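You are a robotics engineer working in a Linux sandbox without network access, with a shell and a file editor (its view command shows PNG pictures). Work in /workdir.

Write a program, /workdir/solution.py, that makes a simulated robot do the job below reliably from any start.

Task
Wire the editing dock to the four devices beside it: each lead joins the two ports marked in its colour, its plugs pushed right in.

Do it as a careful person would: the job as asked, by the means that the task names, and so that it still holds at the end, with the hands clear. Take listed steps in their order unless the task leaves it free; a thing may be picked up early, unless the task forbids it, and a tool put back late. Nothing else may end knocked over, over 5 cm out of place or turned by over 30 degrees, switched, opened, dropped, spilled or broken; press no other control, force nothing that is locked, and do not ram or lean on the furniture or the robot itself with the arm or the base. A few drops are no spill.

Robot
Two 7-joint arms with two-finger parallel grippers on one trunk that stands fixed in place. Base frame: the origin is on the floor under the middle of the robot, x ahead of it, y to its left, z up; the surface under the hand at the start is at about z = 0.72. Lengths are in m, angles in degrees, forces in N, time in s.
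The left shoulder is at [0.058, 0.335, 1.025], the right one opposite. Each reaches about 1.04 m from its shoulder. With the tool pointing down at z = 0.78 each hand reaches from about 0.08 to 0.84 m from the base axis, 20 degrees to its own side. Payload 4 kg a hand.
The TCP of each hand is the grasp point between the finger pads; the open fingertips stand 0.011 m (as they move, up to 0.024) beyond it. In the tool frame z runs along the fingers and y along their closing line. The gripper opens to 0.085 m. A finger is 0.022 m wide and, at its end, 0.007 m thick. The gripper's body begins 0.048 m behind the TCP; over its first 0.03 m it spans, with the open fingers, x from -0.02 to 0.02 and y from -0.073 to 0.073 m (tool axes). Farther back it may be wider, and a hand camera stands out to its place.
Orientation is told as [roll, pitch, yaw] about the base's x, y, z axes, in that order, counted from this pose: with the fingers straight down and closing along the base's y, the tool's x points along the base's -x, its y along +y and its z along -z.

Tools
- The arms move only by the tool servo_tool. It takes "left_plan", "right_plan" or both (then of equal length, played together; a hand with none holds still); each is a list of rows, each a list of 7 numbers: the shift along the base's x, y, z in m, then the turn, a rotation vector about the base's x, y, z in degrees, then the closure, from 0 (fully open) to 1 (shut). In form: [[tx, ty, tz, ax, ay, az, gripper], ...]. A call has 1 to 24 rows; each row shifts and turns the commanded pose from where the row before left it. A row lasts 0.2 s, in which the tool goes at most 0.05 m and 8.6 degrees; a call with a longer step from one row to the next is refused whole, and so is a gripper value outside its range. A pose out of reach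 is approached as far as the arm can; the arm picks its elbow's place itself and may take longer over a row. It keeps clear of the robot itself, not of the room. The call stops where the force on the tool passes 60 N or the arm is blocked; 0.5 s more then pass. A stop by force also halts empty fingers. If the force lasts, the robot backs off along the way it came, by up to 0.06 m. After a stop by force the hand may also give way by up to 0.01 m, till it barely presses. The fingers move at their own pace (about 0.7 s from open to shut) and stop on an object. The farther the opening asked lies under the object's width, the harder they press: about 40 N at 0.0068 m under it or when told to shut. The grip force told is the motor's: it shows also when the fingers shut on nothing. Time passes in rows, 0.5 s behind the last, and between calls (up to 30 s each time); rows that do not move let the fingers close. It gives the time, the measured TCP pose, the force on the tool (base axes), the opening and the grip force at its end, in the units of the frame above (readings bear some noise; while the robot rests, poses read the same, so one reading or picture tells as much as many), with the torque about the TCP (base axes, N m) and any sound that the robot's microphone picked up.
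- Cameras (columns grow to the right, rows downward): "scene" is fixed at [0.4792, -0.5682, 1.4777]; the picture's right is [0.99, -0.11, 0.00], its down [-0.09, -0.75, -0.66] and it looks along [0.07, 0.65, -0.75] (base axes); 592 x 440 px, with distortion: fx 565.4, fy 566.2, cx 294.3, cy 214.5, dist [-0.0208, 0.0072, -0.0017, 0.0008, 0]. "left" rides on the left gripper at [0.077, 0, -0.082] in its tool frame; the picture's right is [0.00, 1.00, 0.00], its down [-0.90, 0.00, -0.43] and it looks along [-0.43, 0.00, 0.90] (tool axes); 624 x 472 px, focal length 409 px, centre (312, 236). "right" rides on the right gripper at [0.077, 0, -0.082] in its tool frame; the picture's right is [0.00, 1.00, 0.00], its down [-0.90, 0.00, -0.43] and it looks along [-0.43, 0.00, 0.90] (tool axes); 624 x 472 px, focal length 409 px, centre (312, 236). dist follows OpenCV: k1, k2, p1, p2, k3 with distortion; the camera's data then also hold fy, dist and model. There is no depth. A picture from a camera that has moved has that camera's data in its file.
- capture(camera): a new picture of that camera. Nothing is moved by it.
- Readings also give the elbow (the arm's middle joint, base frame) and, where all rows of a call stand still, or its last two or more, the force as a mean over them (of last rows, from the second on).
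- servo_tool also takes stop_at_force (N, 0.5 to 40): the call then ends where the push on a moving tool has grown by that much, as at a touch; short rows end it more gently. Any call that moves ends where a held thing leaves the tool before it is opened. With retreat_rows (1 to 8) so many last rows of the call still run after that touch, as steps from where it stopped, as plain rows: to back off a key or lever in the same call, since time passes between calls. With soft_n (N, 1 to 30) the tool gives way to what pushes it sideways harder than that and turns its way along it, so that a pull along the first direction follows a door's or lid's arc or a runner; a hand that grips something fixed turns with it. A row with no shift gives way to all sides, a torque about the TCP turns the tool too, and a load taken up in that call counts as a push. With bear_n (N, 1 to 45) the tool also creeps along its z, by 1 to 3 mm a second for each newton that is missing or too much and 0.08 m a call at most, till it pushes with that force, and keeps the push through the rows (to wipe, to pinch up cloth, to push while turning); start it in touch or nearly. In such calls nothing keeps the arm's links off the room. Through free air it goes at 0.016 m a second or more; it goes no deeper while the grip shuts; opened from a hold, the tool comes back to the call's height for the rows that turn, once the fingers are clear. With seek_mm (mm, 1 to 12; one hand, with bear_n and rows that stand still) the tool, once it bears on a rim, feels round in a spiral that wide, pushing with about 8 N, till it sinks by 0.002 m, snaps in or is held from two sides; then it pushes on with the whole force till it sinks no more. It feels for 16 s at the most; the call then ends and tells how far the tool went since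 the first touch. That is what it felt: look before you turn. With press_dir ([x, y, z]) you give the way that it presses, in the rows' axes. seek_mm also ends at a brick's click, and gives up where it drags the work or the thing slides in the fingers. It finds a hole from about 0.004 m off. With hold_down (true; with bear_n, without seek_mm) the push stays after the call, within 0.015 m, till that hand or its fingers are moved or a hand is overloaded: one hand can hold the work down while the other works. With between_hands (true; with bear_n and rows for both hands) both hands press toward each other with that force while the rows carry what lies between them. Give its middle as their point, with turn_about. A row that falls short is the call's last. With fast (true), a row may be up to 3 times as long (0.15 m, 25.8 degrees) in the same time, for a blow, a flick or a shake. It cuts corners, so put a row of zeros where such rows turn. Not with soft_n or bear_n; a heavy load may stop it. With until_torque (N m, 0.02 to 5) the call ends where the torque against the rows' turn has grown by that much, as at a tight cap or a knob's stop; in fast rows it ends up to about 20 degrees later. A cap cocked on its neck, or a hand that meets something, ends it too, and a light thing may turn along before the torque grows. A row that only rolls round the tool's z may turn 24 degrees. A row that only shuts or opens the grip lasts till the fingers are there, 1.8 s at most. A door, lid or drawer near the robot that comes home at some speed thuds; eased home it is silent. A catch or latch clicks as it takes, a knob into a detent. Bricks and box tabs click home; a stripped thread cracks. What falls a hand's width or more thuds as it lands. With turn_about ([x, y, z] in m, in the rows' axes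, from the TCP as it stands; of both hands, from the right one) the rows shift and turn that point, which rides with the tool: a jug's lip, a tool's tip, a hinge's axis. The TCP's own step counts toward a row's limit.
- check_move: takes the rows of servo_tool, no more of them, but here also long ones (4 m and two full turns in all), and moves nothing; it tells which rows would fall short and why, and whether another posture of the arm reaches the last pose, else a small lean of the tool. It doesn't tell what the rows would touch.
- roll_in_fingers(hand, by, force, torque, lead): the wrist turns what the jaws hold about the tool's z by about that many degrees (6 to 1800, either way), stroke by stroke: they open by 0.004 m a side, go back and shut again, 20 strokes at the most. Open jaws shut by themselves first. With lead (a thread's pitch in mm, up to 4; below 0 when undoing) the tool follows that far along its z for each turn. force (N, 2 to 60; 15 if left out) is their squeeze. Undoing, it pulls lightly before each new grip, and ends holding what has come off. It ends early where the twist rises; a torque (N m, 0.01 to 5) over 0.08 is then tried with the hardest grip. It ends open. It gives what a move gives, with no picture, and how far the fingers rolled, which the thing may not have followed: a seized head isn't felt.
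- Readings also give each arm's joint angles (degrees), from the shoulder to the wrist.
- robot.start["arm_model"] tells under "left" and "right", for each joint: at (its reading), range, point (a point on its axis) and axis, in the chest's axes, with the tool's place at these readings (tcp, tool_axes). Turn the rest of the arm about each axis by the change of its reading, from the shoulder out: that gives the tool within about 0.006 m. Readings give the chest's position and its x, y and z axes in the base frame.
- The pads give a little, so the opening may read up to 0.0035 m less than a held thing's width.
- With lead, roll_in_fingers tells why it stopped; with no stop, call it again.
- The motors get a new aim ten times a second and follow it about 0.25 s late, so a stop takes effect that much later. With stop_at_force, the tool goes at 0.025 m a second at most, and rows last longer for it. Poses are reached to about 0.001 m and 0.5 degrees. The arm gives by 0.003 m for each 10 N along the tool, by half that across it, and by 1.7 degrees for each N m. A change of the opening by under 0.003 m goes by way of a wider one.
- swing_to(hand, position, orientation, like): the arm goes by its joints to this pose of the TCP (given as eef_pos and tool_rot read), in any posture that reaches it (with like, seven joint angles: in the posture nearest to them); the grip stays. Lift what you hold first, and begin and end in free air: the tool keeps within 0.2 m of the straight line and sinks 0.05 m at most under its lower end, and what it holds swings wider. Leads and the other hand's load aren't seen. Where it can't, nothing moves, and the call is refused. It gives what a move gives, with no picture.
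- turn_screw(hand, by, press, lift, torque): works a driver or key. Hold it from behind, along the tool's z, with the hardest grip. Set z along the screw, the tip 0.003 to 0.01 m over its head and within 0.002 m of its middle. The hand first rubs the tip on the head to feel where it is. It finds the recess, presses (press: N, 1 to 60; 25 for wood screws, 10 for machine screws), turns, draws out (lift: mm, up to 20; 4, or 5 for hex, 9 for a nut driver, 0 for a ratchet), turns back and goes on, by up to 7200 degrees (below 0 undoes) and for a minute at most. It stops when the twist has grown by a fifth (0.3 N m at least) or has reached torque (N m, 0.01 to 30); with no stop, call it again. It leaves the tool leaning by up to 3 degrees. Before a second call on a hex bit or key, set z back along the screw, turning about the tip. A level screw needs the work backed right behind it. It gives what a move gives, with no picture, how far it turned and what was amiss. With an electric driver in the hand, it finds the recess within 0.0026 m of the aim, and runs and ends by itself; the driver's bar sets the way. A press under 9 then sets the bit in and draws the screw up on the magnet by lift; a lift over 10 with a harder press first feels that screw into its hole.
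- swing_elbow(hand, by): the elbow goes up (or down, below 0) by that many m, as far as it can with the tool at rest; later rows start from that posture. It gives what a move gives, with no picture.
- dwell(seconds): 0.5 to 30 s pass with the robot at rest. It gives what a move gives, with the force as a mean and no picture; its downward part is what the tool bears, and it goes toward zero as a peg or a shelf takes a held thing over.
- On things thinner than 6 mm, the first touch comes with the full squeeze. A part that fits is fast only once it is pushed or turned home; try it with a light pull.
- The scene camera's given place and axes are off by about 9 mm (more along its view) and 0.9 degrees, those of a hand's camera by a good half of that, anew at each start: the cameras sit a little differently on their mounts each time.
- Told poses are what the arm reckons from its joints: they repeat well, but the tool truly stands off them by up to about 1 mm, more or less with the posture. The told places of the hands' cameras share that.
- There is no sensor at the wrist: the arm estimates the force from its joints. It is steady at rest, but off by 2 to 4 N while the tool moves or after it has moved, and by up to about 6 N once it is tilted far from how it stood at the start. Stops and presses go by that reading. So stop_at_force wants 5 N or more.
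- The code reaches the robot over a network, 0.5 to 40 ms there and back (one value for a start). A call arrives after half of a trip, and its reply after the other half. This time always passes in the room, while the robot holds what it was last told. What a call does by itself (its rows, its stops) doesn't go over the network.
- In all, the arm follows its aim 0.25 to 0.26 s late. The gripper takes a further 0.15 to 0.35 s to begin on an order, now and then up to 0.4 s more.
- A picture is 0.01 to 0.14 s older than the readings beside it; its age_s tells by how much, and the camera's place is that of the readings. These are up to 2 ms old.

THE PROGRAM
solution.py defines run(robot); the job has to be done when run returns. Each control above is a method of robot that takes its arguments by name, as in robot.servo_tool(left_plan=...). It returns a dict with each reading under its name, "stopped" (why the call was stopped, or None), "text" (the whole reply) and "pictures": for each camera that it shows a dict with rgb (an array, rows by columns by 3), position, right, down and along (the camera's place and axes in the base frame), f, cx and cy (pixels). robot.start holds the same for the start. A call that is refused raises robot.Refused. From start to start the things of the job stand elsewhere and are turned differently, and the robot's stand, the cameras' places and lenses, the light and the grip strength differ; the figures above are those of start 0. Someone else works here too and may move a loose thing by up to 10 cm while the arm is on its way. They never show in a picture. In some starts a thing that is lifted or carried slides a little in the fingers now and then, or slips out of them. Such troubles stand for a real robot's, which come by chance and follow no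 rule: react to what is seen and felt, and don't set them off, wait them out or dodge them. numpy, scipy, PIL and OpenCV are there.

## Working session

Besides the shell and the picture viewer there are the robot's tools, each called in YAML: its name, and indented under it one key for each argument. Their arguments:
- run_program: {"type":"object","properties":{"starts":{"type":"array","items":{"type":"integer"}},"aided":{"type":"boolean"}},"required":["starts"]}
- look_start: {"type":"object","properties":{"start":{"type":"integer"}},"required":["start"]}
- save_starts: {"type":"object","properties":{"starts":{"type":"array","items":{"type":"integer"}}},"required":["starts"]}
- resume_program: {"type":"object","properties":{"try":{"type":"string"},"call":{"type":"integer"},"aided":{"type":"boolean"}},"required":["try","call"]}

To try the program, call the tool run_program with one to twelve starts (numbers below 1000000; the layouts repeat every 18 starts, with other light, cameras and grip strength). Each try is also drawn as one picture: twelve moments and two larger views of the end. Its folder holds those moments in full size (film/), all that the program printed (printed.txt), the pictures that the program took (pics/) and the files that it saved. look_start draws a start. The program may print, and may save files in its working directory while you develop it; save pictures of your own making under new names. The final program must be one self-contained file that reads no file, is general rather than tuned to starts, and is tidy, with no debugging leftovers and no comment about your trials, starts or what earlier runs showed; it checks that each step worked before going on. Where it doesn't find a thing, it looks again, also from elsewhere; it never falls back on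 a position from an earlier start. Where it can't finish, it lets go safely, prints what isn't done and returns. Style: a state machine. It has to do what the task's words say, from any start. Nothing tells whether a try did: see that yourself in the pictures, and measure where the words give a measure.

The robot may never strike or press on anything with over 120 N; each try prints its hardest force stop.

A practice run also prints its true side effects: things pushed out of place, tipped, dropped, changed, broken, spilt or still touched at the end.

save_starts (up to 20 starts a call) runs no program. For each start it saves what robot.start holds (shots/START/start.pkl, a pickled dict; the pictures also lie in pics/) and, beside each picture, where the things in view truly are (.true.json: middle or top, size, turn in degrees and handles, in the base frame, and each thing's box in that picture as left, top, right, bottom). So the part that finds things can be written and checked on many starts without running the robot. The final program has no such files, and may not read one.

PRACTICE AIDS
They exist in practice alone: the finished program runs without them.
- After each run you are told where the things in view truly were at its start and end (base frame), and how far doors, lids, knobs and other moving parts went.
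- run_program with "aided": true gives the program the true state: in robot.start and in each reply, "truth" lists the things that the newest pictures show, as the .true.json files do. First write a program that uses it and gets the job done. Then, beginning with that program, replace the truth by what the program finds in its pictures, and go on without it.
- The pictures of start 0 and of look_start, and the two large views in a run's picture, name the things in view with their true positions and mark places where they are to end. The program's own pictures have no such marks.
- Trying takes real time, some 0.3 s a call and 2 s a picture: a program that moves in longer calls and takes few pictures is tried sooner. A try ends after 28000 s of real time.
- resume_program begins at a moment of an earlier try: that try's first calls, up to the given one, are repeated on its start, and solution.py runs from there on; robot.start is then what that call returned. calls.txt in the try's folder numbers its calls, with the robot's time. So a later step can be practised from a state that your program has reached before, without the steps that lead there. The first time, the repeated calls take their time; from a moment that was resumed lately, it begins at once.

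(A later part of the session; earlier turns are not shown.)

```bash
cd /workdir; sed -n 1,420p solution.py
```

```text
"""Wire the editing dock to its four devices, one plug at a time.

Frames (x forward, y left, z up):
  board  on the board's top, under the middle of the dock's face; x points into the ports
  plug   in the middle of the plug's shoulder; x points along its tip
  hand   between the ends of the shut fingers; z runs up them, the camera sits at -x
"""
from collections import namedtuple
from itertools import combinations, product

import cv2
import numpy as np
from scipy.ndimage import gaussian_filter1d, map_coordinates
from scipy.optimize import least_squares
from scipy.spatial.transform import Rotation

# ---------------------------------------------------------------- the equipment

Kind = namedtuple("Kind", "name length width height tip tip_width tip_height")
USB_A = Kind("USB-A", 0.030, 0.017, 0.010, 0.0095, 0.012, 0.0045)
USB_C = Kind("USB-C", 0.028, 0.014, 0.009, 0.0065, 0.0084, 0.003)
HDMI = Kind("HDMI", 0.032, 0.021, 0.011, 0.009, 0.014, 0.005)
RJ45 = Kind("RJ45", 0.028, 0.015, 0.013, 0.013, 0.0117, 0.008)
RELIEF, CABLE = 0.010, 0.004
EDGE_RADIUS = 0.002

# y is the port's place along the board, look_at where along the board its plug is looked for first.
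Port = namedtuple("Port", "name colour kind y look_at")
BACKUP = Port("backup unit", "red", USB_C, 0.275, 0.19)
READER = Port("card reader", "blue", USB_C, 0.168, 0.19)
DOCK_RED = Port("dock (red)", "red", USB_A, 0.0705, 0.05)
DOCK_BLUE = Port("dock (blue)", "blue", USB_A, 0.0235, -0.19)
DOCK_WHITE = Port("dock (white)", "white", HDMI, -0.0235, 0.19)
DOCK_YELLOW = Port("dock (yellow)", "yellow", RJ45, -0.0705, 0.05)
SCREEN = Port("preview screen", "white", HDMI, -0.1725, -0.19)
SERVER = Port("picture server", "yellow", RJ45, -0.283, -0.19)
PORTS = (BACKUP, READER, DOCK_RED, DOCK_BLUE, DOCK_WHITE, DOCK_YELLOW, SCREEN, SERVER)
COLOURS = ("red", "blue", "yellow", "white")

# One lead is finished before the next, in an order that winds none round another. The blue lead's
# dock plug is drawn aside in time, so that the yellow lead's loop does not close over it.
ASIDE = Port("place aside", "blue", USB_A, -0.315, -0.19)
STEPS = (DOCK_WHITE, SCREEN, ASIDE, SERVER, DOCK_YELLOW, BACKUP, DOCK_RED, DOCK_BLUE, READER)
PORT_HEIGHT = 0.032
RING_OUTER, RING_INNER = (0.036, 0.026), (0.023, 0.015)

# Devices and carrying handles in the board frame, from and to along x, y and z.
FIXTURES = [
    (0.0, 0.09, 0.235, 0.315, 0, 0.076),
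    (0.0, 0.09, 0.130, 0.207, 0, 0.063),
    (0.0, 0.10, -0.100, 0.100, 0, 0.060),
    (0.0, 0.07, -0.235, -0.110, 0, 0.125),
    (0.0, 0.10, -0.323, -0.243, 0, 0.110),
    (-0.09, 0.01, 0.330, 0.340, 0, 0.040),
    (-0.09, 0.01, -0.340, -0.330, 0, 0.040),
]
BOARD_HEIGHT = 0.731


# ---------------------------------------------------------------- geometry

def frame(position=(0, 0, 0), heading=0.0, pitch=0.0, roll=0.0):
    """A pose as a 4x4 matrix. Angles are in degrees, and pitch raises the nose."""
    pose = np.eye(4)
    pose[:3, :3] = Rotation.from_euler("ZYX", [heading, -pitch, roll], degrees=True).as_matrix()
    pose[:3, 3] = position
    return pose


def angles(pose):
    """Heading, pitch and roll of a pose."""
    return Rotation.from_matrix(pose[:3, :3]).as_euler("ZYX", degrees=True) * [1, -1, 1]


def nudge(vector):
    """The pose of a small shift and rotation vector (radians)."""
    pose = np.eye(4)
    pose[:3, :3] = Rotation.from_rotvec(vector[3:6]).as_matrix()
    pose[:3, 3] = vector[:3]
    return pose


def apply(pose, points):
    return np.asarray(points) @ pose[:3, :3].T + pose[:3, 3]


def unit(vectors):
    return vectors / np.linalg.norm(vectors, axis=-1, keepdims=True)


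def port_frame(port):
    return frame((0, port.y, PORT_HEIGHT))


def obstacles(connected=()):
    """Boxes round the fixtures, and round the plugs in these ports."""
    return np.array(FIXTURES + [(-port.kind.length - RELIEF, 0, port.y - 0.011, port.y + 0.011, 0.025, 0.039)
                                for port in connected])


inv = np.linalg.inv


# ---------------------------------------------------------------- pictures

class View:
    """A picture of a hand camera, with the camera's told pose and what is known to be wrong with it.

    errors holds the camera's shift and turn on its mount, then the offsets of the joints whose twists are given.
    """

    def __init__(self, picture, opening, twists, errors):
        self.focal = np.array([picture["f"], picture.get("fy", picture["f"])])
        self.centre = np.array([picture["cx"], picture["cy"]]) - 0.5
        rgb = picture["rgb"]
        if picture.get("dist") is not None:
            lens = np.array([[self.focal[0], 0, self.centre[0]], [0, self.focal[1], self.centre[1]], [0, 0, 1]])
            rgb = cv2.undistort(rgb, lens, np.array(picture["dist"], float))
        self.rgb = rgb.astype(np.float32)
        axes = np.array([picture["right"], picture["down"], picture["along"]]).T
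        self.told = np.eye(4)
        self.told[:3, :3] = Rotation.from_matrix(axes).as_matrix()
        self.told[:3, 3] = picture["position"]
        self.opening, self.twists, self.errors = opening, twists, errors
        self.pose = self.corrected(errors)
        self.channels = {}

    def corrected(self, errors):
        return nudge(errors[6:] @ self.twists) @ self.told @ nudge(errors[:6])

    def project(self, points, pose=None):
        """Pixels of points given in the base frame."""
        pose = self.pose if pose is None else pose
        local = (np.asarray(points) - pose[:3, 3]) @ pose[:3, :3]
        return local[..., :2] / np.maximum(local[..., 2:], 1e-3) * self.focal + self.centre

    def on_plane(self, pixels, height):
        """Where the rays through these pixels meet a level plane."""
        rays = np.c_[(pixels - self.centre) / self.focal, np.ones(len(pixels))] @ self.pose[:3, :3].T
        return self.pose[:3, 3] + rays * (height - self.pose[2, 3]) / np.minimum(rays[:, 2:], -1e-3)

    def inside(self, pixels, margin=4):
        size = np.array(self.rgb.shape[1::-1])
        return ((pixels >= margin) & (pixels < size - margin)).all(-1)

    def shows(self, pixels):
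        """Which pixels lie in the picture and are not hidden by the fingers."""
        across, down = np.moveaxis((pixels - self.centre) / self.focal, -1, 0)
        inner = self.opening / 2 / 0.135 - 0.02
        outer = self.opening / 2 / 0.10 + 0.16 + 1.8 * np.maximum(down - 0.27, 0)
        hidden = (down > 0.07 + self.opening) & (abs(across) > inner) & (abs(across) < outer)
        return self.inside(pixels) & ~hidden

    def channel(self, colour):
        """An image that is bright where the picture has this colour."""
        if colour not in self.channels:
            red, green, blue = cv2.split(self.rgb)
            self.channels[colour] = {"red": red - green, "blue": blue - red, "yellow": green - blue,
                                     "white": (red + green + blue) / 3}[colour]
        return self.channels[colour]


def tint(rgb, colour):
    """How surely each pixel is red, blue or yellow, from 0 to 1, whatever its brightness."""
    red, green, blue = cv2.split(np.log(cv2.GaussianBlur(rgb, (0, 0), 0.7) + 6))
    if colour == "red":
        level = np.minimum(red - green - 0.55, (red - green) - (green - blue) - 0.25)
    elif colour == "blue":
        level = blue - red - 0.48
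    else:
        level = np.minimum(green - blue - 0.72, (green - blue) - (red - green) - 0.45)
    return np.clip(0.5 + level / 0.3, 0, 1)


def disc(width):
    return cv2.getStructuringElement(cv2.MORPH_ELLIPSE, (width, width))


def sample(image, pixels):
    return map_coordinates(image, [pixels[..., 1], pixels[..., 0]], order=1, mode="nearest")


def image_normals(view, points, along, outward):
    """Pixels of points on edges, and the edges' outward normals in the picture."""
    pixels = view.project(points)
    tangent = unit(view.project(points + 1e-3 * along) - pixels)
    normals = np.stack([-tangent[:, 1], tangent[:, 0]], 1)
    side = ((view.project(points + 1e-3 * outward) - pixels) * normals).sum(1)
    return pixels, normals * np.where(side < 0, -1, 1)[:, None]


def slopes(image, pixels, normals, offsets):
    """How steeply the image falls along each normal, at half-pixel offsets from each pixel."""
    tangents = np.stack([-normals[:, 1], normals[:, 0]], 1)
    line = pixels[:, None] + offsets[None, :, None] * normals[:, None]
    profile = np.mean([sample(image, line + k * tangents[:, None]) for k in (-1, 0, 1)], 0)
    return -2 * gaussian_filter1d(profile, 1.6, axis=1, order=1)


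def peaks(values, offsets):
    """Place and height of each row's highest value, between the samples."""
    k = np.clip(values.argmax(1), 1, len(offsets) - 2)
    before, top, after = (values[np.arange(len(values)), k + step] for step in (-1, 0, 1))
    fraction = np.clip(0.5 * (before - after) / np.minimum(before - 2 * top + after, -1e-9), -1, 1)
    return offsets[k] + fraction * (offsets[1] - offsets[0]), top


# ---------------------------------------------------------------- finding the board by its port marks

def ring_outline():
    """Points on the edges of a port's coloured ring, and their directions away from the colour."""
    points, outward = [], []
    for (width, height), sign in ((RING_OUTER, 1), (RING_INNER, -1)):
        for side, part in product((-1, 1), np.linspace(-0.6, 0.6, 5)):
            points += [(0, side * width / 2, part * height / 2), (0, part * width / 2, side * height / 2)]
            outward += [(0, side * sign, 0), (0, 0, side * sign)]
    return np.array(points), np.array(outward, float)


RING_POINTS, RING_OUTWARD = ring_outline()
Sighting = namedtuple("Sighting", "view port points pixels normals")
USUAL_ERRORS = np.r_[[0.006] * 3, np.radians([0.6] * 3 + [0.05] * 5)]


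def colour_spots(view, height):
    """Colour and level place of the patches that are about as large as a port's ring, with or without its plug."""
    spots = []
    for colour in ("red", "blue", "yellow"):
        mask = (tint(view.rgb, colour) > 0.5).astype(np.uint8)
        for contour in cv2.findContours(mask, cv2.RETR_LIST, cv2.CHAIN_APPROX_SIMPLE)[0]:
            if cv2.contourArea(contour) < 4000:
                cv2.fillPoly(mask, [contour], 1)
        mask = cv2.morphologyEx(mask, cv2.MORPH_OPEN, disc(9))
        _, _, stats, centres = cv2.connectedComponentsWithStats(mask)
        for (_, _, width, rows, _), place in zip(stats[1:], view.on_plane(centres[1:], height)):
            if 0.02 < max(width, rows) / view.focal[0] * np.linalg.norm(place - view.pose[:3, 3]) < 0.075:
                spots.append((colour, place[:2]))
    return spots


def spot_board(view, height):
    """A rough board pose from the pattern of the coloured rings, or None."""
    spots = colour_spots(view, height + PORT_HEIGHT)
    pairs = [(port, place) for port in PORTS for colour, place in spots if colour == port.colour]
    guesses = []
    for (port_a, a), (port_b, b) in combinations(pairs, 2):
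        span = port_b.y - port_a.y
        if span == 0 or abs(np.linalg.norm(b - a) - abs(span)) > 0.008 + 0.08 * abs(span):
            continue
        left = (b - a) / span
        facing = (a - view.pose[:2, 3]) @ [left[1], -left[0]] > 0
        agreeing = {port: place for port, place in pairs
                    if np.linalg.norm(a + (port.y - port_a.y) * left - place) < 0.018}
        if facing and len(agreeing) >= 3:
            guesses.append(agreeing)
    best, most = None, 4.9
    for guess in sorted(guesses, key=len, reverse=True)[:12]:
        left, origin = np.polyfit([port.y for port in guess], list(guess.values()), 1)
        board = frame((*origin, height), np.degrees(np.arctan2(-left[0], left[1])))
        votes = 1.5 * len(guess) + 0.5 * sum(sight_ring(view, board, port, 0.018) is not None for port in PORTS)
        if votes > most:
            best, most = board, votes
    return best


def sight_ring(view, board, port, slack):
    """The edges of one port's ring, looked for within slack of where the board's pose puts it."""
    points = apply(port_frame(port), RING_POINTS)
    outward = RING_OUTWARD @ board[:3, :3].T
    pixels, normals = image_normals(view, apply(board, points), np.cross(outward, board[:3, 0]), outward)
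    if view.shows(pixels).mean() < 0.7:
        return None
    image = view.channel(port.colour)
    radius = int(slack * view.focal[0] / np.linalg.norm(apply(board, points[0]) - view.pose[:3, 3])) + 1
    shifts = np.mgrid[-radius:radius + 1, -radius:radius + 1].reshape(2, -1).T[:, None]
    contrast = sample(image, pixels + shifts - 1.5 * normals) - sample(image, pixels + shifts + 1.5 * normals)
    pixels = pixels + shifts[np.clip(contrast, -20, 20).mean(1).argmax()]
    offsets = np.arange(-2.5, 2.6, 0.5)
    distance, strength = peaks(slopes(image, pixels, normals, offsets), offsets)
    good = view.shows(pixels) & (abs(distance) < 1.9) & (strength > max(2.5, 0.3 * np.median(strength)))
    if good.mean() < 0.5:
        return None
    return Sighting(view, port, points[good], (pixels + distance[:, None] * normals)[good], normals[good])


def fit_board(views, board, slack, calibrate=False, height_slack=1e-5):
    """Fit the board's pose, and if asked the errors of the camera and the joints, to the rings in these views.

    Returns the pose, the errors and the sightings that agree with them.
    """
    errors, agreeing = views[0].errors, []
    spread = np.r_[0.05, 0.05, height_slack, 0.1, USUAL_ERRORS] if calibrate else np.r_[slack, slack, height_slack, slack]
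    for reach in (slack, 0.002):
        sightings = [sight_ring(view, board, port, reach) for view in views for port in PORTS]
        sightings = [sighting for sighting in sightings if sighting]
        if not sightings:
            return board, errors, []

        def solution(steps):
            change = steps * spread
            return board @ nudge([*change[:3], 0, 0, change[3]]), change[4:] if calibrate else errors

        def misses(steps):
            pose, trial = solution(steps)
            cameras = {view: view.corrected(trial) for view in views}
            return [((s.view.project(apply(pose, s.points), cameras[s.view]) - s.pixels) * s.normals).sum(1)
                    for s in sightings]

        steps = least_squares(lambda x: np.concatenate(misses(x) + [x]), np.zeros(len(spread)), loss="soft_l1").x
        agreeing = [s for s, miss in zip(sightings, misses(steps)) if np.median(abs(miss)) < 1.2]
        board, errors = solution(steps)
        for view in views:
            view.errors, view.pose = errors, view.corrected(errors)
    return board, errors, agreeing


# ---------------------------------------------------------------- finding plugs and cables

class Plan:
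    """A view redrawn as a plan of a part of the board, one millimetre to the pixel."""

    STEP = 0.001

    def __init__(self, view, board, height, centre, reach, boxes):
        self.corner = np.asarray(centre[:2]) - reach
        self.board = board
        count = int(2 * reach / self.STEP)
        grid = np.mgrid[:count, :count].transpose(1, 2, 0) * self.STEP + self.corner
        pixels = view.project(apply(board, np.dstack([grid, np.full((count, count), height)])))
        hidden = np.zeros(view.rgb.shape[:2], np.uint8)
        for box in boxes.reshape(-1, 3, 2):
            corners = view.project(apply(board, list(product(*box))))
            cv2.fillConvexPoly(hidden, cv2.convexHull(np.clip(corners, -5000, 5000).astype(np.int32)), 1)
        self.valid = view.shows(pixels) & (sample(hidden, pixels) == 0) & (grid[..., 0] < 0)
        self.rgb = cv2.remap(view.rgb, pixels.astype(np.float32), None, cv2.INTER_LINEAR)

    def mask(self, colour):
        """How surely each pixel shows a lead of this colour, from 0 to 1."""
        if not self.valid.any():
            return np.zeros(self.valid.shape, np.float32)
        if colour != "white":
            return (tint(self.rgb, colour) * self.valid).astype(np.float32)
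        palest = self.rgb.min(2)
        filled = np.where(self.valid, palest, np.median(palest[self.valid]))
        ground = cv2.medianBlur(filled.astype(np.uint8), 55)
        neutral = palest > 0.68 * self.rgb.max(2)
        return np.clip((palest / (ground + 3.0) - 1.2) / 0.3, 0, 1).astype(np.float32) * (neutral & self.valid)

    def bridged(self, colour):
        """The colour's mask, carried on under the cables that cross it."""
        mask = self.mask(colour)
        others = np.max([self.mask(other) for other in COLOURS if other != colour], 0)
        covered = cv2.dilate(others, disc(5))
        return np.maximum(mask, np.minimum(cv2.morphologyEx(mask, cv2.MORPH_CLOSE, disc(13)), covered))

    def at(self, image, points):
        """The image's values at points given in the base frame."""
        cells = (apply(inv(self.board), points)[..., :2] - self.corner) / self.STEP
        return sample(image, cells[..., ::-1]) * ((cells >= 0) & (cells < len(image))).all(-1)

    def pose(self, cell, heading, height):
        return self.board @ frame((*(self.corner + np.array(cell) * self.STEP), height), heading)


def plug_stencil(kind, heading):
    """Weights that add up to about 1 over a plug's mask: body and cable sleeve for, surroundings against."""
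    x, y = np.mgrid[-32:33, -32:33] * Plan.STEP
    cos, sin = np.cos(np.radians(heading)), np.sin(np.radians(heading))
    along, across = x * cos + y * sin, abs(y * cos - x * sin)
    front, side = kind.length / 2, kind.width / 2
    body = (abs(along) < front - 0.001) & (across < side - 0.001)
    sleeve = (along < -front - 0.002) & (along > -front - 0.016) & (across < 0.002)
    flanks = (abs(along) < front + 0.008) & (across > side + 0.003) & (across < side + 0.008)
    shoulders = (abs(along) > front + 0.004) & (abs(along) < front + 0.009) & (across > 0.0055) & (across < side + 0.003)
    beyond = (along > front + 0.004) & (along < front + 0.016) & (across < 0.002)
    parts = ((body, 0.85), (sleeve, 0.15), (flanks, -0.6), (shoulders, -0.25), (beyond, -0.1))
    return sum(part * weight / part.sum() for part, weight in parts).astype(np.float32)


def spot_plugs(plan, colour, kind):
    """Rough poses of the plugs of this colour that lie in the plan, the surest first."""
    mask = plan.bridged(colour)
    headings = np.arange(-180, 180, 7.5)
    scores = np.array([cv2.filter2D(mask, -1, plug_stencil(kind, heading), borderType=cv2.BORDER_CONSTANT)
                       for heading in headings])
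    thick = cv2.morphologyEx(mask, cv2.MORPH_OPEN, disc(9))
    best, found = scores.max(0) * (cv2.blur(thick, (15, 15)) > 0.35), []
    while best.max() > 0.45:
        cell = np.unravel_index(best.argmax(), best.shape)
        middle = plan.pose(cell, headings[scores[:, cell[0], cell[1]].argmax()], kind.height / 2)
        found.append(middle @ frame((kind.length / 2, 0, 0)))
        cv2.circle(best, (int(cell[1]), int(cell[0])), 22, 0, -1)
    return found


def trace_cable(plan, colour, start):
    """Poses (base frame) 5 mm apart along a cable, from a pose that lies on it and points along it."""
    mask = cv2.GaussianBlur(plan.bridged(colour), (0, 0), 1.5)
    ahead = np.outer(np.arange(0.003, 0.026, 0.002), (1, 0, 0))
    poses = [start]
    while len(poses) < 30:
        options = [poses[-1] @ frame(heading=turn) for turn in range(-30, 31, 3)]
        scores = [plan.at(mask, apply(option, ahead)).mean() for option in options]
        if max(scores) < 0.15:
            break
        poses.append(options[int(np.argmax(scores))] @ frame((0.005, 0, 0)))
    return poses


def cable_behind(plan, plug, port):
    """How much more cable shows behind a plug than before it, from 1 down to -1 for a pose that is back to front."""
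    line = np.array(list(product(np.arange(0.004, 0.03, 0.001), (-0.001, 0, 0.001), [0])))
    mask = plan.bridged(port.colour)
    return plan.at(mask, apply(plug, -line - (port.kind.length, 0, 0))).mean() - plan.at(mask, apply(plug, line)).mean()


def spot_cables(views, board, centre, own_colour, boxes):
    """Points (board frame) near a place at which the views agree in showing a cable of another colour."""
    points = []
    for height in np.arange(0.003, 0.035, 0.003):
```

```bash
cd /workdir; sed -n 420,860p solution.py
```

```text
    for height in np.arange(0.003, 0.035, 0.003):
        plans = [Plan(view, board, height, centre, 0.08, boxes) for view in views]
        seen = np.sum([plan.valid for plan in plans], 0) >= min(len(views), 2)
        for colour in set(COLOURS) - {own_colour}:
            cells = np.argwhere(seen & np.all([(plan.mask(colour) > 0.6) | ~plan.valid for plan in plans], 0))
            points.append(np.c_[plans[0].corner + cells * Plan.STEP, np.full(len(cells), height)])
    return np.vstack(points)


def box_outline(eye, middle, size, radius):
    """Points on the outline of a rounded box seen from eye, with their edge and outward directions."""
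    half, rows = np.array(size) / 2 - radius, []
    for axis, signs in product(range(3), product((-1, 1), repeat=2)):
        along = np.eye(3)[axis]
        faces = np.roll(np.eye(3), -axis, 0)[1:] * np.array(signs)[:, None]
        edge = middle + faces.sum(0) * half
        if np.prod(faces @ (eye - edge)) < 0:
            outward = unit(np.cross(along, eye - edge))
            outward *= np.sign(outward @ faces.sum(0))
            for part in np.linspace(-0.9, 0.9, 2 + int(half[axis] / 0.0009)):
                rows.append((edge + part * half * along + radius * outward, along, outward))
    return np.array(rows)


def plug_outline(view, plug, kind):
    """The outlines of a plug's body and of its metal tip, as far as this view sees them."""
    eye = apply(inv(plug), view.pose[:3, 3])
    middle, size = np.array([-kind.length / 2, 0, 0]), np.array([kind.length, kind.width, kind.height])
    body = box_outline(eye, middle, size, EDGE_RADIUS)
    sleeve = np.outer(np.linspace(-kind.length, -kind.length - RELIEF - 0.005, 12), (1, 0, 0))
    gaps = np.linalg.norm(np.cross(sleeve[:, None] - eye, unit(body[:, 0] - eye)), axis=2).min(0)
    tip = box_outline(eye, np.array([kind.tip / 2, 0, 0]), (kind.tip, kind.tip_width, kind.tip_height), 0.0004)
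    rays = tip[:, None, 0] + unit(eye - tip[:, None, 0]) * np.linspace(0, 0.03, 31)[:, None]
    covered = (abs(rays - middle) < size / 2 + 0.0002).all(2).any(1)
    return body[gaps > 0.004], tip[~covered]


class Outline:
    """One part of a plug's outline in one view, and the image in which it shows best."""

    def __init__(self, view, plug, rows, colour):
        self.view, self.points = view, rows[:, 0]
        self.image, self.signed = view.channel(colour), colour != "white"
        self.flank = (abs(rows[:, 2, 1]) > 0.7) & self.signed
        along, outward = rows[:, 1] @ plug[:3, :3].T, rows[:, 2] @ plug[:3, :3].T
        self.pixels, self.normals = image_normals(view, apply(plug, self.points), along, outward)

    def contrast(self, fall):
        return fall if self.signed else np.maximum(fall, -0.8 * fall)

    def scores(self, poses, blur):
        """For each pose, roughly how many of the points have an edge under them."""
        pixels = self.view.project(np.einsum("nij,kj->nki", poses[:, :3, :3], self.points) + poses[:, None, :3, 3])
        fall = sample(self.image, pixels - blur * self.normals) - sample(self.image, pixels + blur * self.normals)
        return np.tanh(self.contrast(fall) / 15).sum(1)

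    def snap(self, reach):
        """Move the pixels onto the nearest edges in the image."""
        offsets = np.arange(-reach, reach + 0.1, 0.5)
        distance, strength = peaks(self.contrast(slopes(self.image, self.pixels, self.normals, offsets)), offsets)
        self.found = self.view.inside(self.pixels) & (strength > 2) & (abs(distance) < reach - 0.5)
        self.pixels = self.pixels + distance[:, None] * self.normals

    def misses(self, plug, shading):
        """How far the pose puts the points from their edges. Shade makes flanks look a little narrow."""
        offset = ((self.view.project(apply(plug, self.points)) - self.pixels) * self.normals).sum(1)
        return (offset - shading * self.flank)[self.found]


def fit_plug(views, plug, colour, kind, spread):
    """Fit a plug's pose to its outline in the views.

    spread tells how far off the given pose may be: three shifts (m), then roll, pitch and heading (degrees).
    Returns the pose and the share of the body's outline that was seen where the pose puts it.
    """
    spread = np.r_[spread[:3], np.radians(spread[3:])]
    middle = frame((-kind.length / 2, 0, 0))

    def pose_of(steps):
        return plug @ middle @ nudge(steps[:6] * spread) @ inv(middle)

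    def outlines(pose):
        parts = [(view, *plug_outline(view, pose, kind)) for view in views]
        return ([Outline(view, pose, body, colour) for view, body, _ in parts],
                [Outline(view, pose, tip, "white") for view, _, tip in parts if len(tip)])

    steps, draws = np.zeros(7), np.random.default_rng(0)
    bodies, tips = outlines(plug)
    count = sum(len(body.points) for body in bodies)
    for width, blur in ((1.0, 3.0), (0.4, 2.0), (0.2, 1.5)):
        trials = np.vstack([steps, steps + width * np.c_[draws.standard_normal((500, 6)), np.zeros(500)]])
        poses = np.array([pose_of(trial) for trial in trials])
        scores = sum(part.scores(poses, blur) for part in bodies + tips) / count
        steps = trials[(scores - 0.006 * (trials ** 2).sum(1)).argmax()]

    for reach in (4, 3, 3):
        bodies, tips = outlines(pose_of(steps))
        for part in bodies + tips:
            part.snap(reach)

        def costs(trial):
            pose = pose_of(trial)
            return np.r_[np.concatenate([weight * np.arcsinh(part.misses(pose, 1.5 * trial[6]) / 0.5)
                                         for parts, weight in ((bodies, 1), (tips, 0.5)) for part in parts]), 2.5 * trial]

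        steps = least_squares(costs, steps).x
    pose = pose_of(steps)
    seen = sum((abs(body.misses(pose, np.clip(1.5 * steps[6], 0, 1.2))) < 1).sum() for body in bodies)
    return pose, float(seen / sum(len(body.points) for body in bodies))


def fit_lying_plug(view, rough, colour, kind):
    """Fit a spotted plug. One that is partly hidden is spotted a little off, so it gets further tries."""
    fits = []
    for ahead in (0, 0.004, -0.004):
        fits.append(fit_plug([view], rough @ frame((ahead, 0, 0)), colour, kind, (0.003, 0.002, 0.001, 3, 3, 6)))
        if fits[-1][1] > 0.7:
            break
    return max(fits, key=lambda fit: fit[1])


def fit_held_plug(view, plug, colour, kind):
    """Fit a plug between the fingers: where the grasp put it or, if it clearly is not there, farther off."""
    near = fit_plug([view], plug, colour, kind, (0.004, 0.0007, 0.0008, 3, 2.5, 1))
    if near[1] > 0.5:
        return near
    far = fit_plug([view], plug, colour, kind, (0.006, 0.002, 0.002, 3, 8, 2))
    return far if far[1] > near[1] + 0.2 else near


# ---------------------------------------------------------------- the arms

FINGERTIP = 0.0235
WRIST = np.array([0, 0, 0.333])
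CAMERA = np.array([-0.077, 0, 0.1055])
CAMERA_AXIS = np.array([0.43, 0, -0.903])
WIDE_OPEN = 0.085
NEAREST, EASY, FARTHEST = 0.265, 0.70, 0.725
ACROSS = 0.22

# With the wrist turned over, the last joint is in mid-range and the hand can face either way along the board.
TURNED_WRIST = [-25, 32, -62, 83, -150, -82, -40]
PLAIN_WRIST = [-25, 32, -62, 83, 30, 82, 140]


class Interrupted(Exception):
    """A move was stopped or fell short."""


class Arm:
    """One arm with its gripper and camera. Poses are those of the hand frame, as its camera tells places."""

    def __init__(self, robot, side):
        self.robot, self.side = robot, side
        self.sign = 1 if side == "left" else -1
        self.reading = robot.start
        self.model = robot.start["arm_model"][side]
        self.chest = frame(robot.start["chest position"])
        self.chest[:3, :3] = np.transpose(robot.start["chest axes"])
        self.shoulder = apply(self.chest, self.model["point"][1])
        self.closure = 0.0
        self.bias = np.zeros(3)
        self.errors = np.zeros(len(USUAL_ERRORS))
        self.board_height = None
        self.heard = ""

    @property
    def pose(self):
        roll, pitch, yaw = self.reading[self.side + "_tool_rot"]
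        told = frame(self.reading[self.side + "_eef_pos"] + self.bias, yaw, -pitch, roll)
        return nudge(self.errors[6:] @ self.twists()) @ told @ frame((0, 0, -FINGERTIP))

    @property
    def opening(self):
        return self.reading[self.side + "_grip_width"]

    def twists(self):
        """How the hand shifts and turns in the base frame, for each radian of the five middle joints."""
        turns = np.radians(np.subtract(self.reading[self.side + "_joint angles"], self.model["at"]))
        link, rows = self.chest, []
        for turn, point, axis in zip(turns, np.array(self.model["point"]), np.array(self.model["axis"])):
            link = link @ nudge([*point, *(turn * axis)]) @ frame(-point)
            along = link[:3, :3] @ axis
            rows.append([*np.cross(apply(link, point), along), *along])
        return np.array(rows[1:-1])

    def stretch(self, pose):
        """How far the wrist is from the shoulder at this pose."""
        return np.linalg.norm(apply(pose, WRIST) - self.shoulder)

    def reaches(self, pose):
        """Whether the hand gets to this pose without coming near the other arm."""
        return NEAREST - 0.012 < self.stretch(pose) < FARTHEST and self.sign * pose[1, 3] > -ACROSS

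    def nearest_reachable(self, pose, lean=0):
        """The pose brought within reach: leaned away from the shoulder by up to lean degrees, then shifted level."""
        axis = unit(np.cross((0, 0, 1), apply(pose, WRIST) - self.shoulder))
        pose = pose.copy()
        for _ in range(lean):
            if self.stretch(pose) < NEAREST:
                pose[:3, :3] = Rotation.from_rotvec(axis, degrees=True).as_matrix() @ pose[:3, :3]
        out = apply(pose, WRIST) - self.shoulder
        radius = np.sqrt(np.clip(out @ out, NEAREST ** 2, FARTHEST ** 2) - out[2] ** 2)
        return frame((*(unit(out[:2]) * radius - out[:2]), 0)) @ pose

    def look(self):
        """A picture that shows the hand at rest, however old it is."""
        self.reading = self.robot.dwell(seconds=0.5)
        picture = self.robot.capture(camera=self.side)["pictures"][self.side]
        return View(picture, self.opening, self.twists(), self.errors)

    def play(self, rows, **options):
        """Run rows of shift and turn with the present grip. Returns why they stopped, or None."""
        plan = [[*map(float, row), self.closure] for row in rows]
        self.reading = self.robot.servo_tool(**{self.side + "_plan": plan}, **options)
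        self.heard += " ".join(line for line in self.reading["text"].split("\n") if line.startswith("heard"))
        return self.reading["stopped"]

    def move(self, *poses, step=0.045, turn=8.0, **options):
        """Go through the poses in straight lines, by at most step (m) and turn (degrees) a row."""
        rows, last = [], self.pose
        for pose in poses:
            shift = apply(pose, (0, 0, FINGERTIP)) - apply(last, (0, 0, FINGERTIP))
            twist = Rotation.from_matrix(pose[:3, :3] @ last[:3, :3].T).as_rotvec(degrees=True)
            count = int(max(np.linalg.norm(shift) / step, np.linalg.norm(twist) / turn)) + 1
            rows += [np.r_[shift, twist] / count] * count
            last = pose
        for first in range(0, len(rows), 24):
            stopped = self.play(rows[first:first + 24], **options)
            if stopped:
                raise Interrupted(stopped)

    def settle(self, pose, step=0.01):
        """Go to a pose, and correct what the arm missed it by."""
        for _ in range(3):
            self.move(pose, step=step)
            miss = inv(pose) @ self.pose
            if np.linalg.norm(miss[:3, 3]) < 0.0009 and abs(angles(miss)).max() < 0.8:
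                return
        if np.linalg.norm(miss[:3, 3]) > 0.004 or abs(angles(miss)).max() > 3:
            raise Interrupted("the pose is out of reach")

    def feel(self, pose):
        """Go gently to a pose. A touch ends the move, and is trouble unless it comes just before the end."""
        try:
            self.move(pose, step=0.005, stop_at_force=9)
        except Interrupted:
            if np.linalg.norm((pose - self.pose)[:3, 3]) > 0.003:
                raise

    def grip(self, opening):
        self.closure = float(np.clip(1 - opening / WIDE_OPEN, 0, 1))
        self.play(np.zeros((3, 6)))

    def get_ready(self):
        """Swing to the working posture in front of the shoulder."""
        place = (self.shoulder + (0.43, -0.085 * self.sign, 0.025)).tolist()
        for posture in (TURNED_WRIST, PLAIN_WRIST, TURNED_WRIST):
            try:
                self.reading = self.robot.swing_to(hand=self.side, position=place, orientation=[0, 0, 0], like=posture)
            except self.robot.Refused:
                continue
            if posture is TURNED_WRIST and not self.reading["stopped"]:
                return

    def contorted(self):
        """Whether the shoulder or the wrist has passed its straight position and left the working posture."""
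        joints = self.reading[self.side + "_joint angles"]
        return joints[1] < 0 or joints[5] > -10 or max(abs(joints[0]), abs(joints[2])) > 155

    def elbow_out(self):
        """Lower an elbow that has crept up, which keeps the shoulder and the wrist bent and so quick to turn."""
        line = unit(apply(self.pose, WRIST) - self.shoulder)
        elbow = self.reading[self.side + "_elbow"] - self.shoulder
        elbow = elbow - line * (elbow @ line)
        radius = np.linalg.norm(elbow)
        if 0.05 < self.sign * elbow @ unit(np.cross((0, 0, 1), line)) / radius < 0.55:
            drop = elbow[2] - 0.68 * radius * np.linalg.norm(line[:2])
            self.reading = self.robot.swing_elbow(hand=self.side, by=-float(drop))

    def rise(self, height):
        """Draw the hand up along its fingers, if it is under this height."""
        pose = self.pose
        if pose[2, 3] < height - 0.003:
            self.move(pose @ frame((0, 0, (height - pose[2, 3]) / pose[2, 2])), step=0.03)

    def park(self):
        self.move(frame(self.shoulder + (0.34, 0.04 * self.sign, 0)))
        self.elbow_out()


def gripper_points(opening):
    """Points on the gripper and its camera, in the hand frame."""
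    half = opening / 2
    heights = np.arange(0, 0.14, 0.005)
    widths = np.interp(heights, (0, 0.02, 0.051, 0.095, 0.11, 0.135),
                       (half + 0.008, half + 0.012, half + 0.031, max(0.067, half + 0.031), 0.067, 0.045))
    depths = np.interp(heights, (0, 0.03, 0.051, 0.1, 0.115), (0.011, 0.012, 0.02, 0.02, 0.038))
    body = [(x * depth, y * width, z) for z, width, depth in zip(heights, widths, depths)
            for x, y in product((-1, 0, 1), np.linspace(-1, 1, 9))]
    return np.vstack([body, CAMERA + list(product(np.linspace(-0.022, 0.022, 4), repeat=3))])


def clearance(hand, points, boxes):
    """The least distance from the gripper's points to the boxes' tops and sides, for a pose in the board frame."""
    x, y, z = apply(hand, points).T[..., None]
    x0, x1, y0, y1, _, top = boxes.T
    return np.maximum.reduce([x0 - x, x - x1, y0 - y, y - y1, z - top]).min()


def aim_camera(target, distance, heading, pitch, roll):
    """The hand's pose that puts the target in the middle of its picture."""
    return frame(target, heading, pitch, roll) @ frame(-CAMERA - distance * CAMERA_AXIS)


# ---------------------------------------------------------------- planning a grasp and a way to the port

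Grasp = namedtuple("Grasp", "landing beside final")
PAD_SETBACK = 0.018
FINGER_ROOM = 0.008
TILT = 15


def level(pose):
    """The pose's footprint on the board."""
    return frame((pose[0, 3], pose[1, 3], 0), angles(pose)[0])


def grasp_spot(plug, kind):
    """The place under a plug where the fingertips go."""
    underside = apply(plug, (-0.025, 0, 0))[2] - kind.height / 2
    return level(plug) @ frame((-PAD_SETBACK, 0, max(underside - 0.001, 0)))


def straddle(spot, opening, aside, tilt, roll):
    """The hand's pose beside a spot, with the lowest corner of its fingers just over the spot's height."""
    height = 0.0013 + 0.011 * abs(np.sin(np.radians(tilt))) + (opening / 2 + 0.007) * abs(np.sin(np.radians(roll)))
    return spot @ frame((0, aside, height), 0, tilt, roll)


def under_fingers(cables, hand, opening):
    """The cables' points that the fingers would meet, or get between them, on coming down to this pose."""
    x, y, _ = apply(inv(hand), cables).T
    return cables[(abs(x) < 0.015) & (abs(y) < opening / 2 + 0.01)]


def landing_places(spot, port, connected):
    """Places in line with a grasp spot, the best first: near it, and inside any loop that its port is inside."""
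    loops = [(a.y, b.y) for a, b in combinations(connected, 2) if a.colour == b.colour and (a.y > port.y) != (b.y > port.y)]
    places = [spot @ frame((0.012 * step, 0, 0)) for step in (0, 1, 2, 3, -1, -2, -3, -4, -5, -6)]
    return sorted(places, key=lambda place: any((a > place[1, 3]) == (b > place[1, 3]) for a, b in loops))


def plan_grasp(spot, opening, reaches, boxes, landings=None, cables=np.zeros((0, 3))):
    """How to bring the fingers, opened so far, to a spot (board frame), or None.

    Where a cable runs over the spot, the fingers come down clear of it and shove it away as they slide there.
    Close to a device they come down leaning away from it, and draw the thing aside as they straighten.
    """
    points = gripper_points(opening)
    raised = cables[cables[:, 2] > 0.013]

    def free(*poses):
        return all(reaches(pose) and clearance(pose, points, boxes) > 0.003 for pose in poses)

    leans = [(0, 0)] + [(side * shift, -side * roll) for roll, shift, side in
                        product((5, 10, 14), (0.008, 0.016, 0.024, 0.032), (1, -1))]
    postures = [(tilt, aside, roll) for tilts in ((TILT, 22, 28), (8, 1), (-8, -18))
                for (aside, roll), tilt in product(leans, tilts)
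                if free(straddle(spot, opening, aside, tilt, 0), straddle(spot, opening, 0, tilt, roll))]
    for place, (tilt, aside, roll) in product(landings or [spot], postures):
        landing = straddle(place, opening, 0, tilt, roll)
        if len(under_fingers(raised, landing, opening)) < 20 and free(landing, landing @ frame((0, 0, 0.04))):
            poses = landing, straddle(spot, opening, 0, tilt, roll), straddle(spot, opening, aside, tilt, 0)
            # Over a cable that lies on the board, the fingertips stay a cable's thickness higher.
            trodden = sum((under_fingers(cables, pose, opening)[:, 2] < 0.007).sum() for pose in poses[:2]) > 20
            return Grasp(*(frame((0, 0, trodden * max(0.003 - spot[2, 3], 0))) @ pose for pose in poses))
    return None


def way_to_port(plug, port, connected):
    """Poses (board frame) that lead a lifted plug to its port without winding its cable round a connected lead."""
    x, y = plug[:2, 3]
    side = np.sign(y - port.y)
    other_end = next(other for other in PORTS if other.colour == port.colour and other is not port)
    if port is BACKUP and other_end not in connected and connected:
        # Draw the lead's far plug through under the connected leads, then lay the slack outward.
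        return [frame((x, y, 0.06), angles(plug)[0]), frame((-0.10, 0.43, 0.06), 90),
                frame((-0.20, 0.49, 0.06), 70), frame((-0.21, port.y + 0.06, 0.06), 25)]
    if abs(y - port.y) < 0.13 or abs(port.y) > 0.1:
        return []
    if not any(min(y, port.y) < other.y < max(y, port.y) for other in connected):
        return [frame((min(x, -0.13), y - 0.055 * side, 0.055), 45 * side)]
    # Go round the outside of the loops, which draws the cable out from under them.
    return [frame((min(x, -0.19), y - 0.03 * side, 0.05), 85 * side),
            frame((-0.26, (y + port.y) / 2, 0.05), 70 * side),
            frame((-0.23, port.y + 0.03 * side, 0.065), 25 * side)]


# ---------------------------------------------------------------- the job

TRAVEL_HEIGHT = 0.145
MAX_TRIES = 8
# Distance (m), then heading, pitch and roll (degrees) of the hand.
CALIBRATION_VIEWS = ((0.34, 0, 20, 0), (0.25, 35, 20, 0), (0.27, 0, 3, 0), (0.25, -35, 20, 0),
                     (0.24, 0, 35, 0), (0.23, 0, 22, 15), (0.23, 0, 22, -15))
# Changes to the aim for one try after another: height (m), pitch and roll (degrees).
AIM_CHANGES = ((0, 0, 0), (0.003, 3, 0), (-0.003, 0, 3))


class Wiring:
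    """The state machine. Each state is a method that returns the next one."""

    def __init__(self, robot):
        self.robot = robot
        self.arms = [Arm(robot, "right"), Arm(robot, "left")]
        self.arm = None
        self.board = None
        self.done, self.entered = set(), set()
        self.tries = dict.fromkeys(STEPS, 0)
        self.searches = self.inspections = self.aims = 0
        self.port = self.overview = self.plug = self.grasp = self.held = None

    def run(self):
        state = self.get_ready
        while state:
            try:
                state = state()
            except (Interrupted, self.robot.Refused) as trouble:
                print(f"{state.__name__}: {trouble}")
                state = self.recover if state not in (self.recover, self.finish) else None

    # ------------------------------------------------------------ helpers

    @property
    def connected(self):
        return self.done - {ASIDE}

    @property
    def boxes(self):
        return obstacles(self.connected)
```

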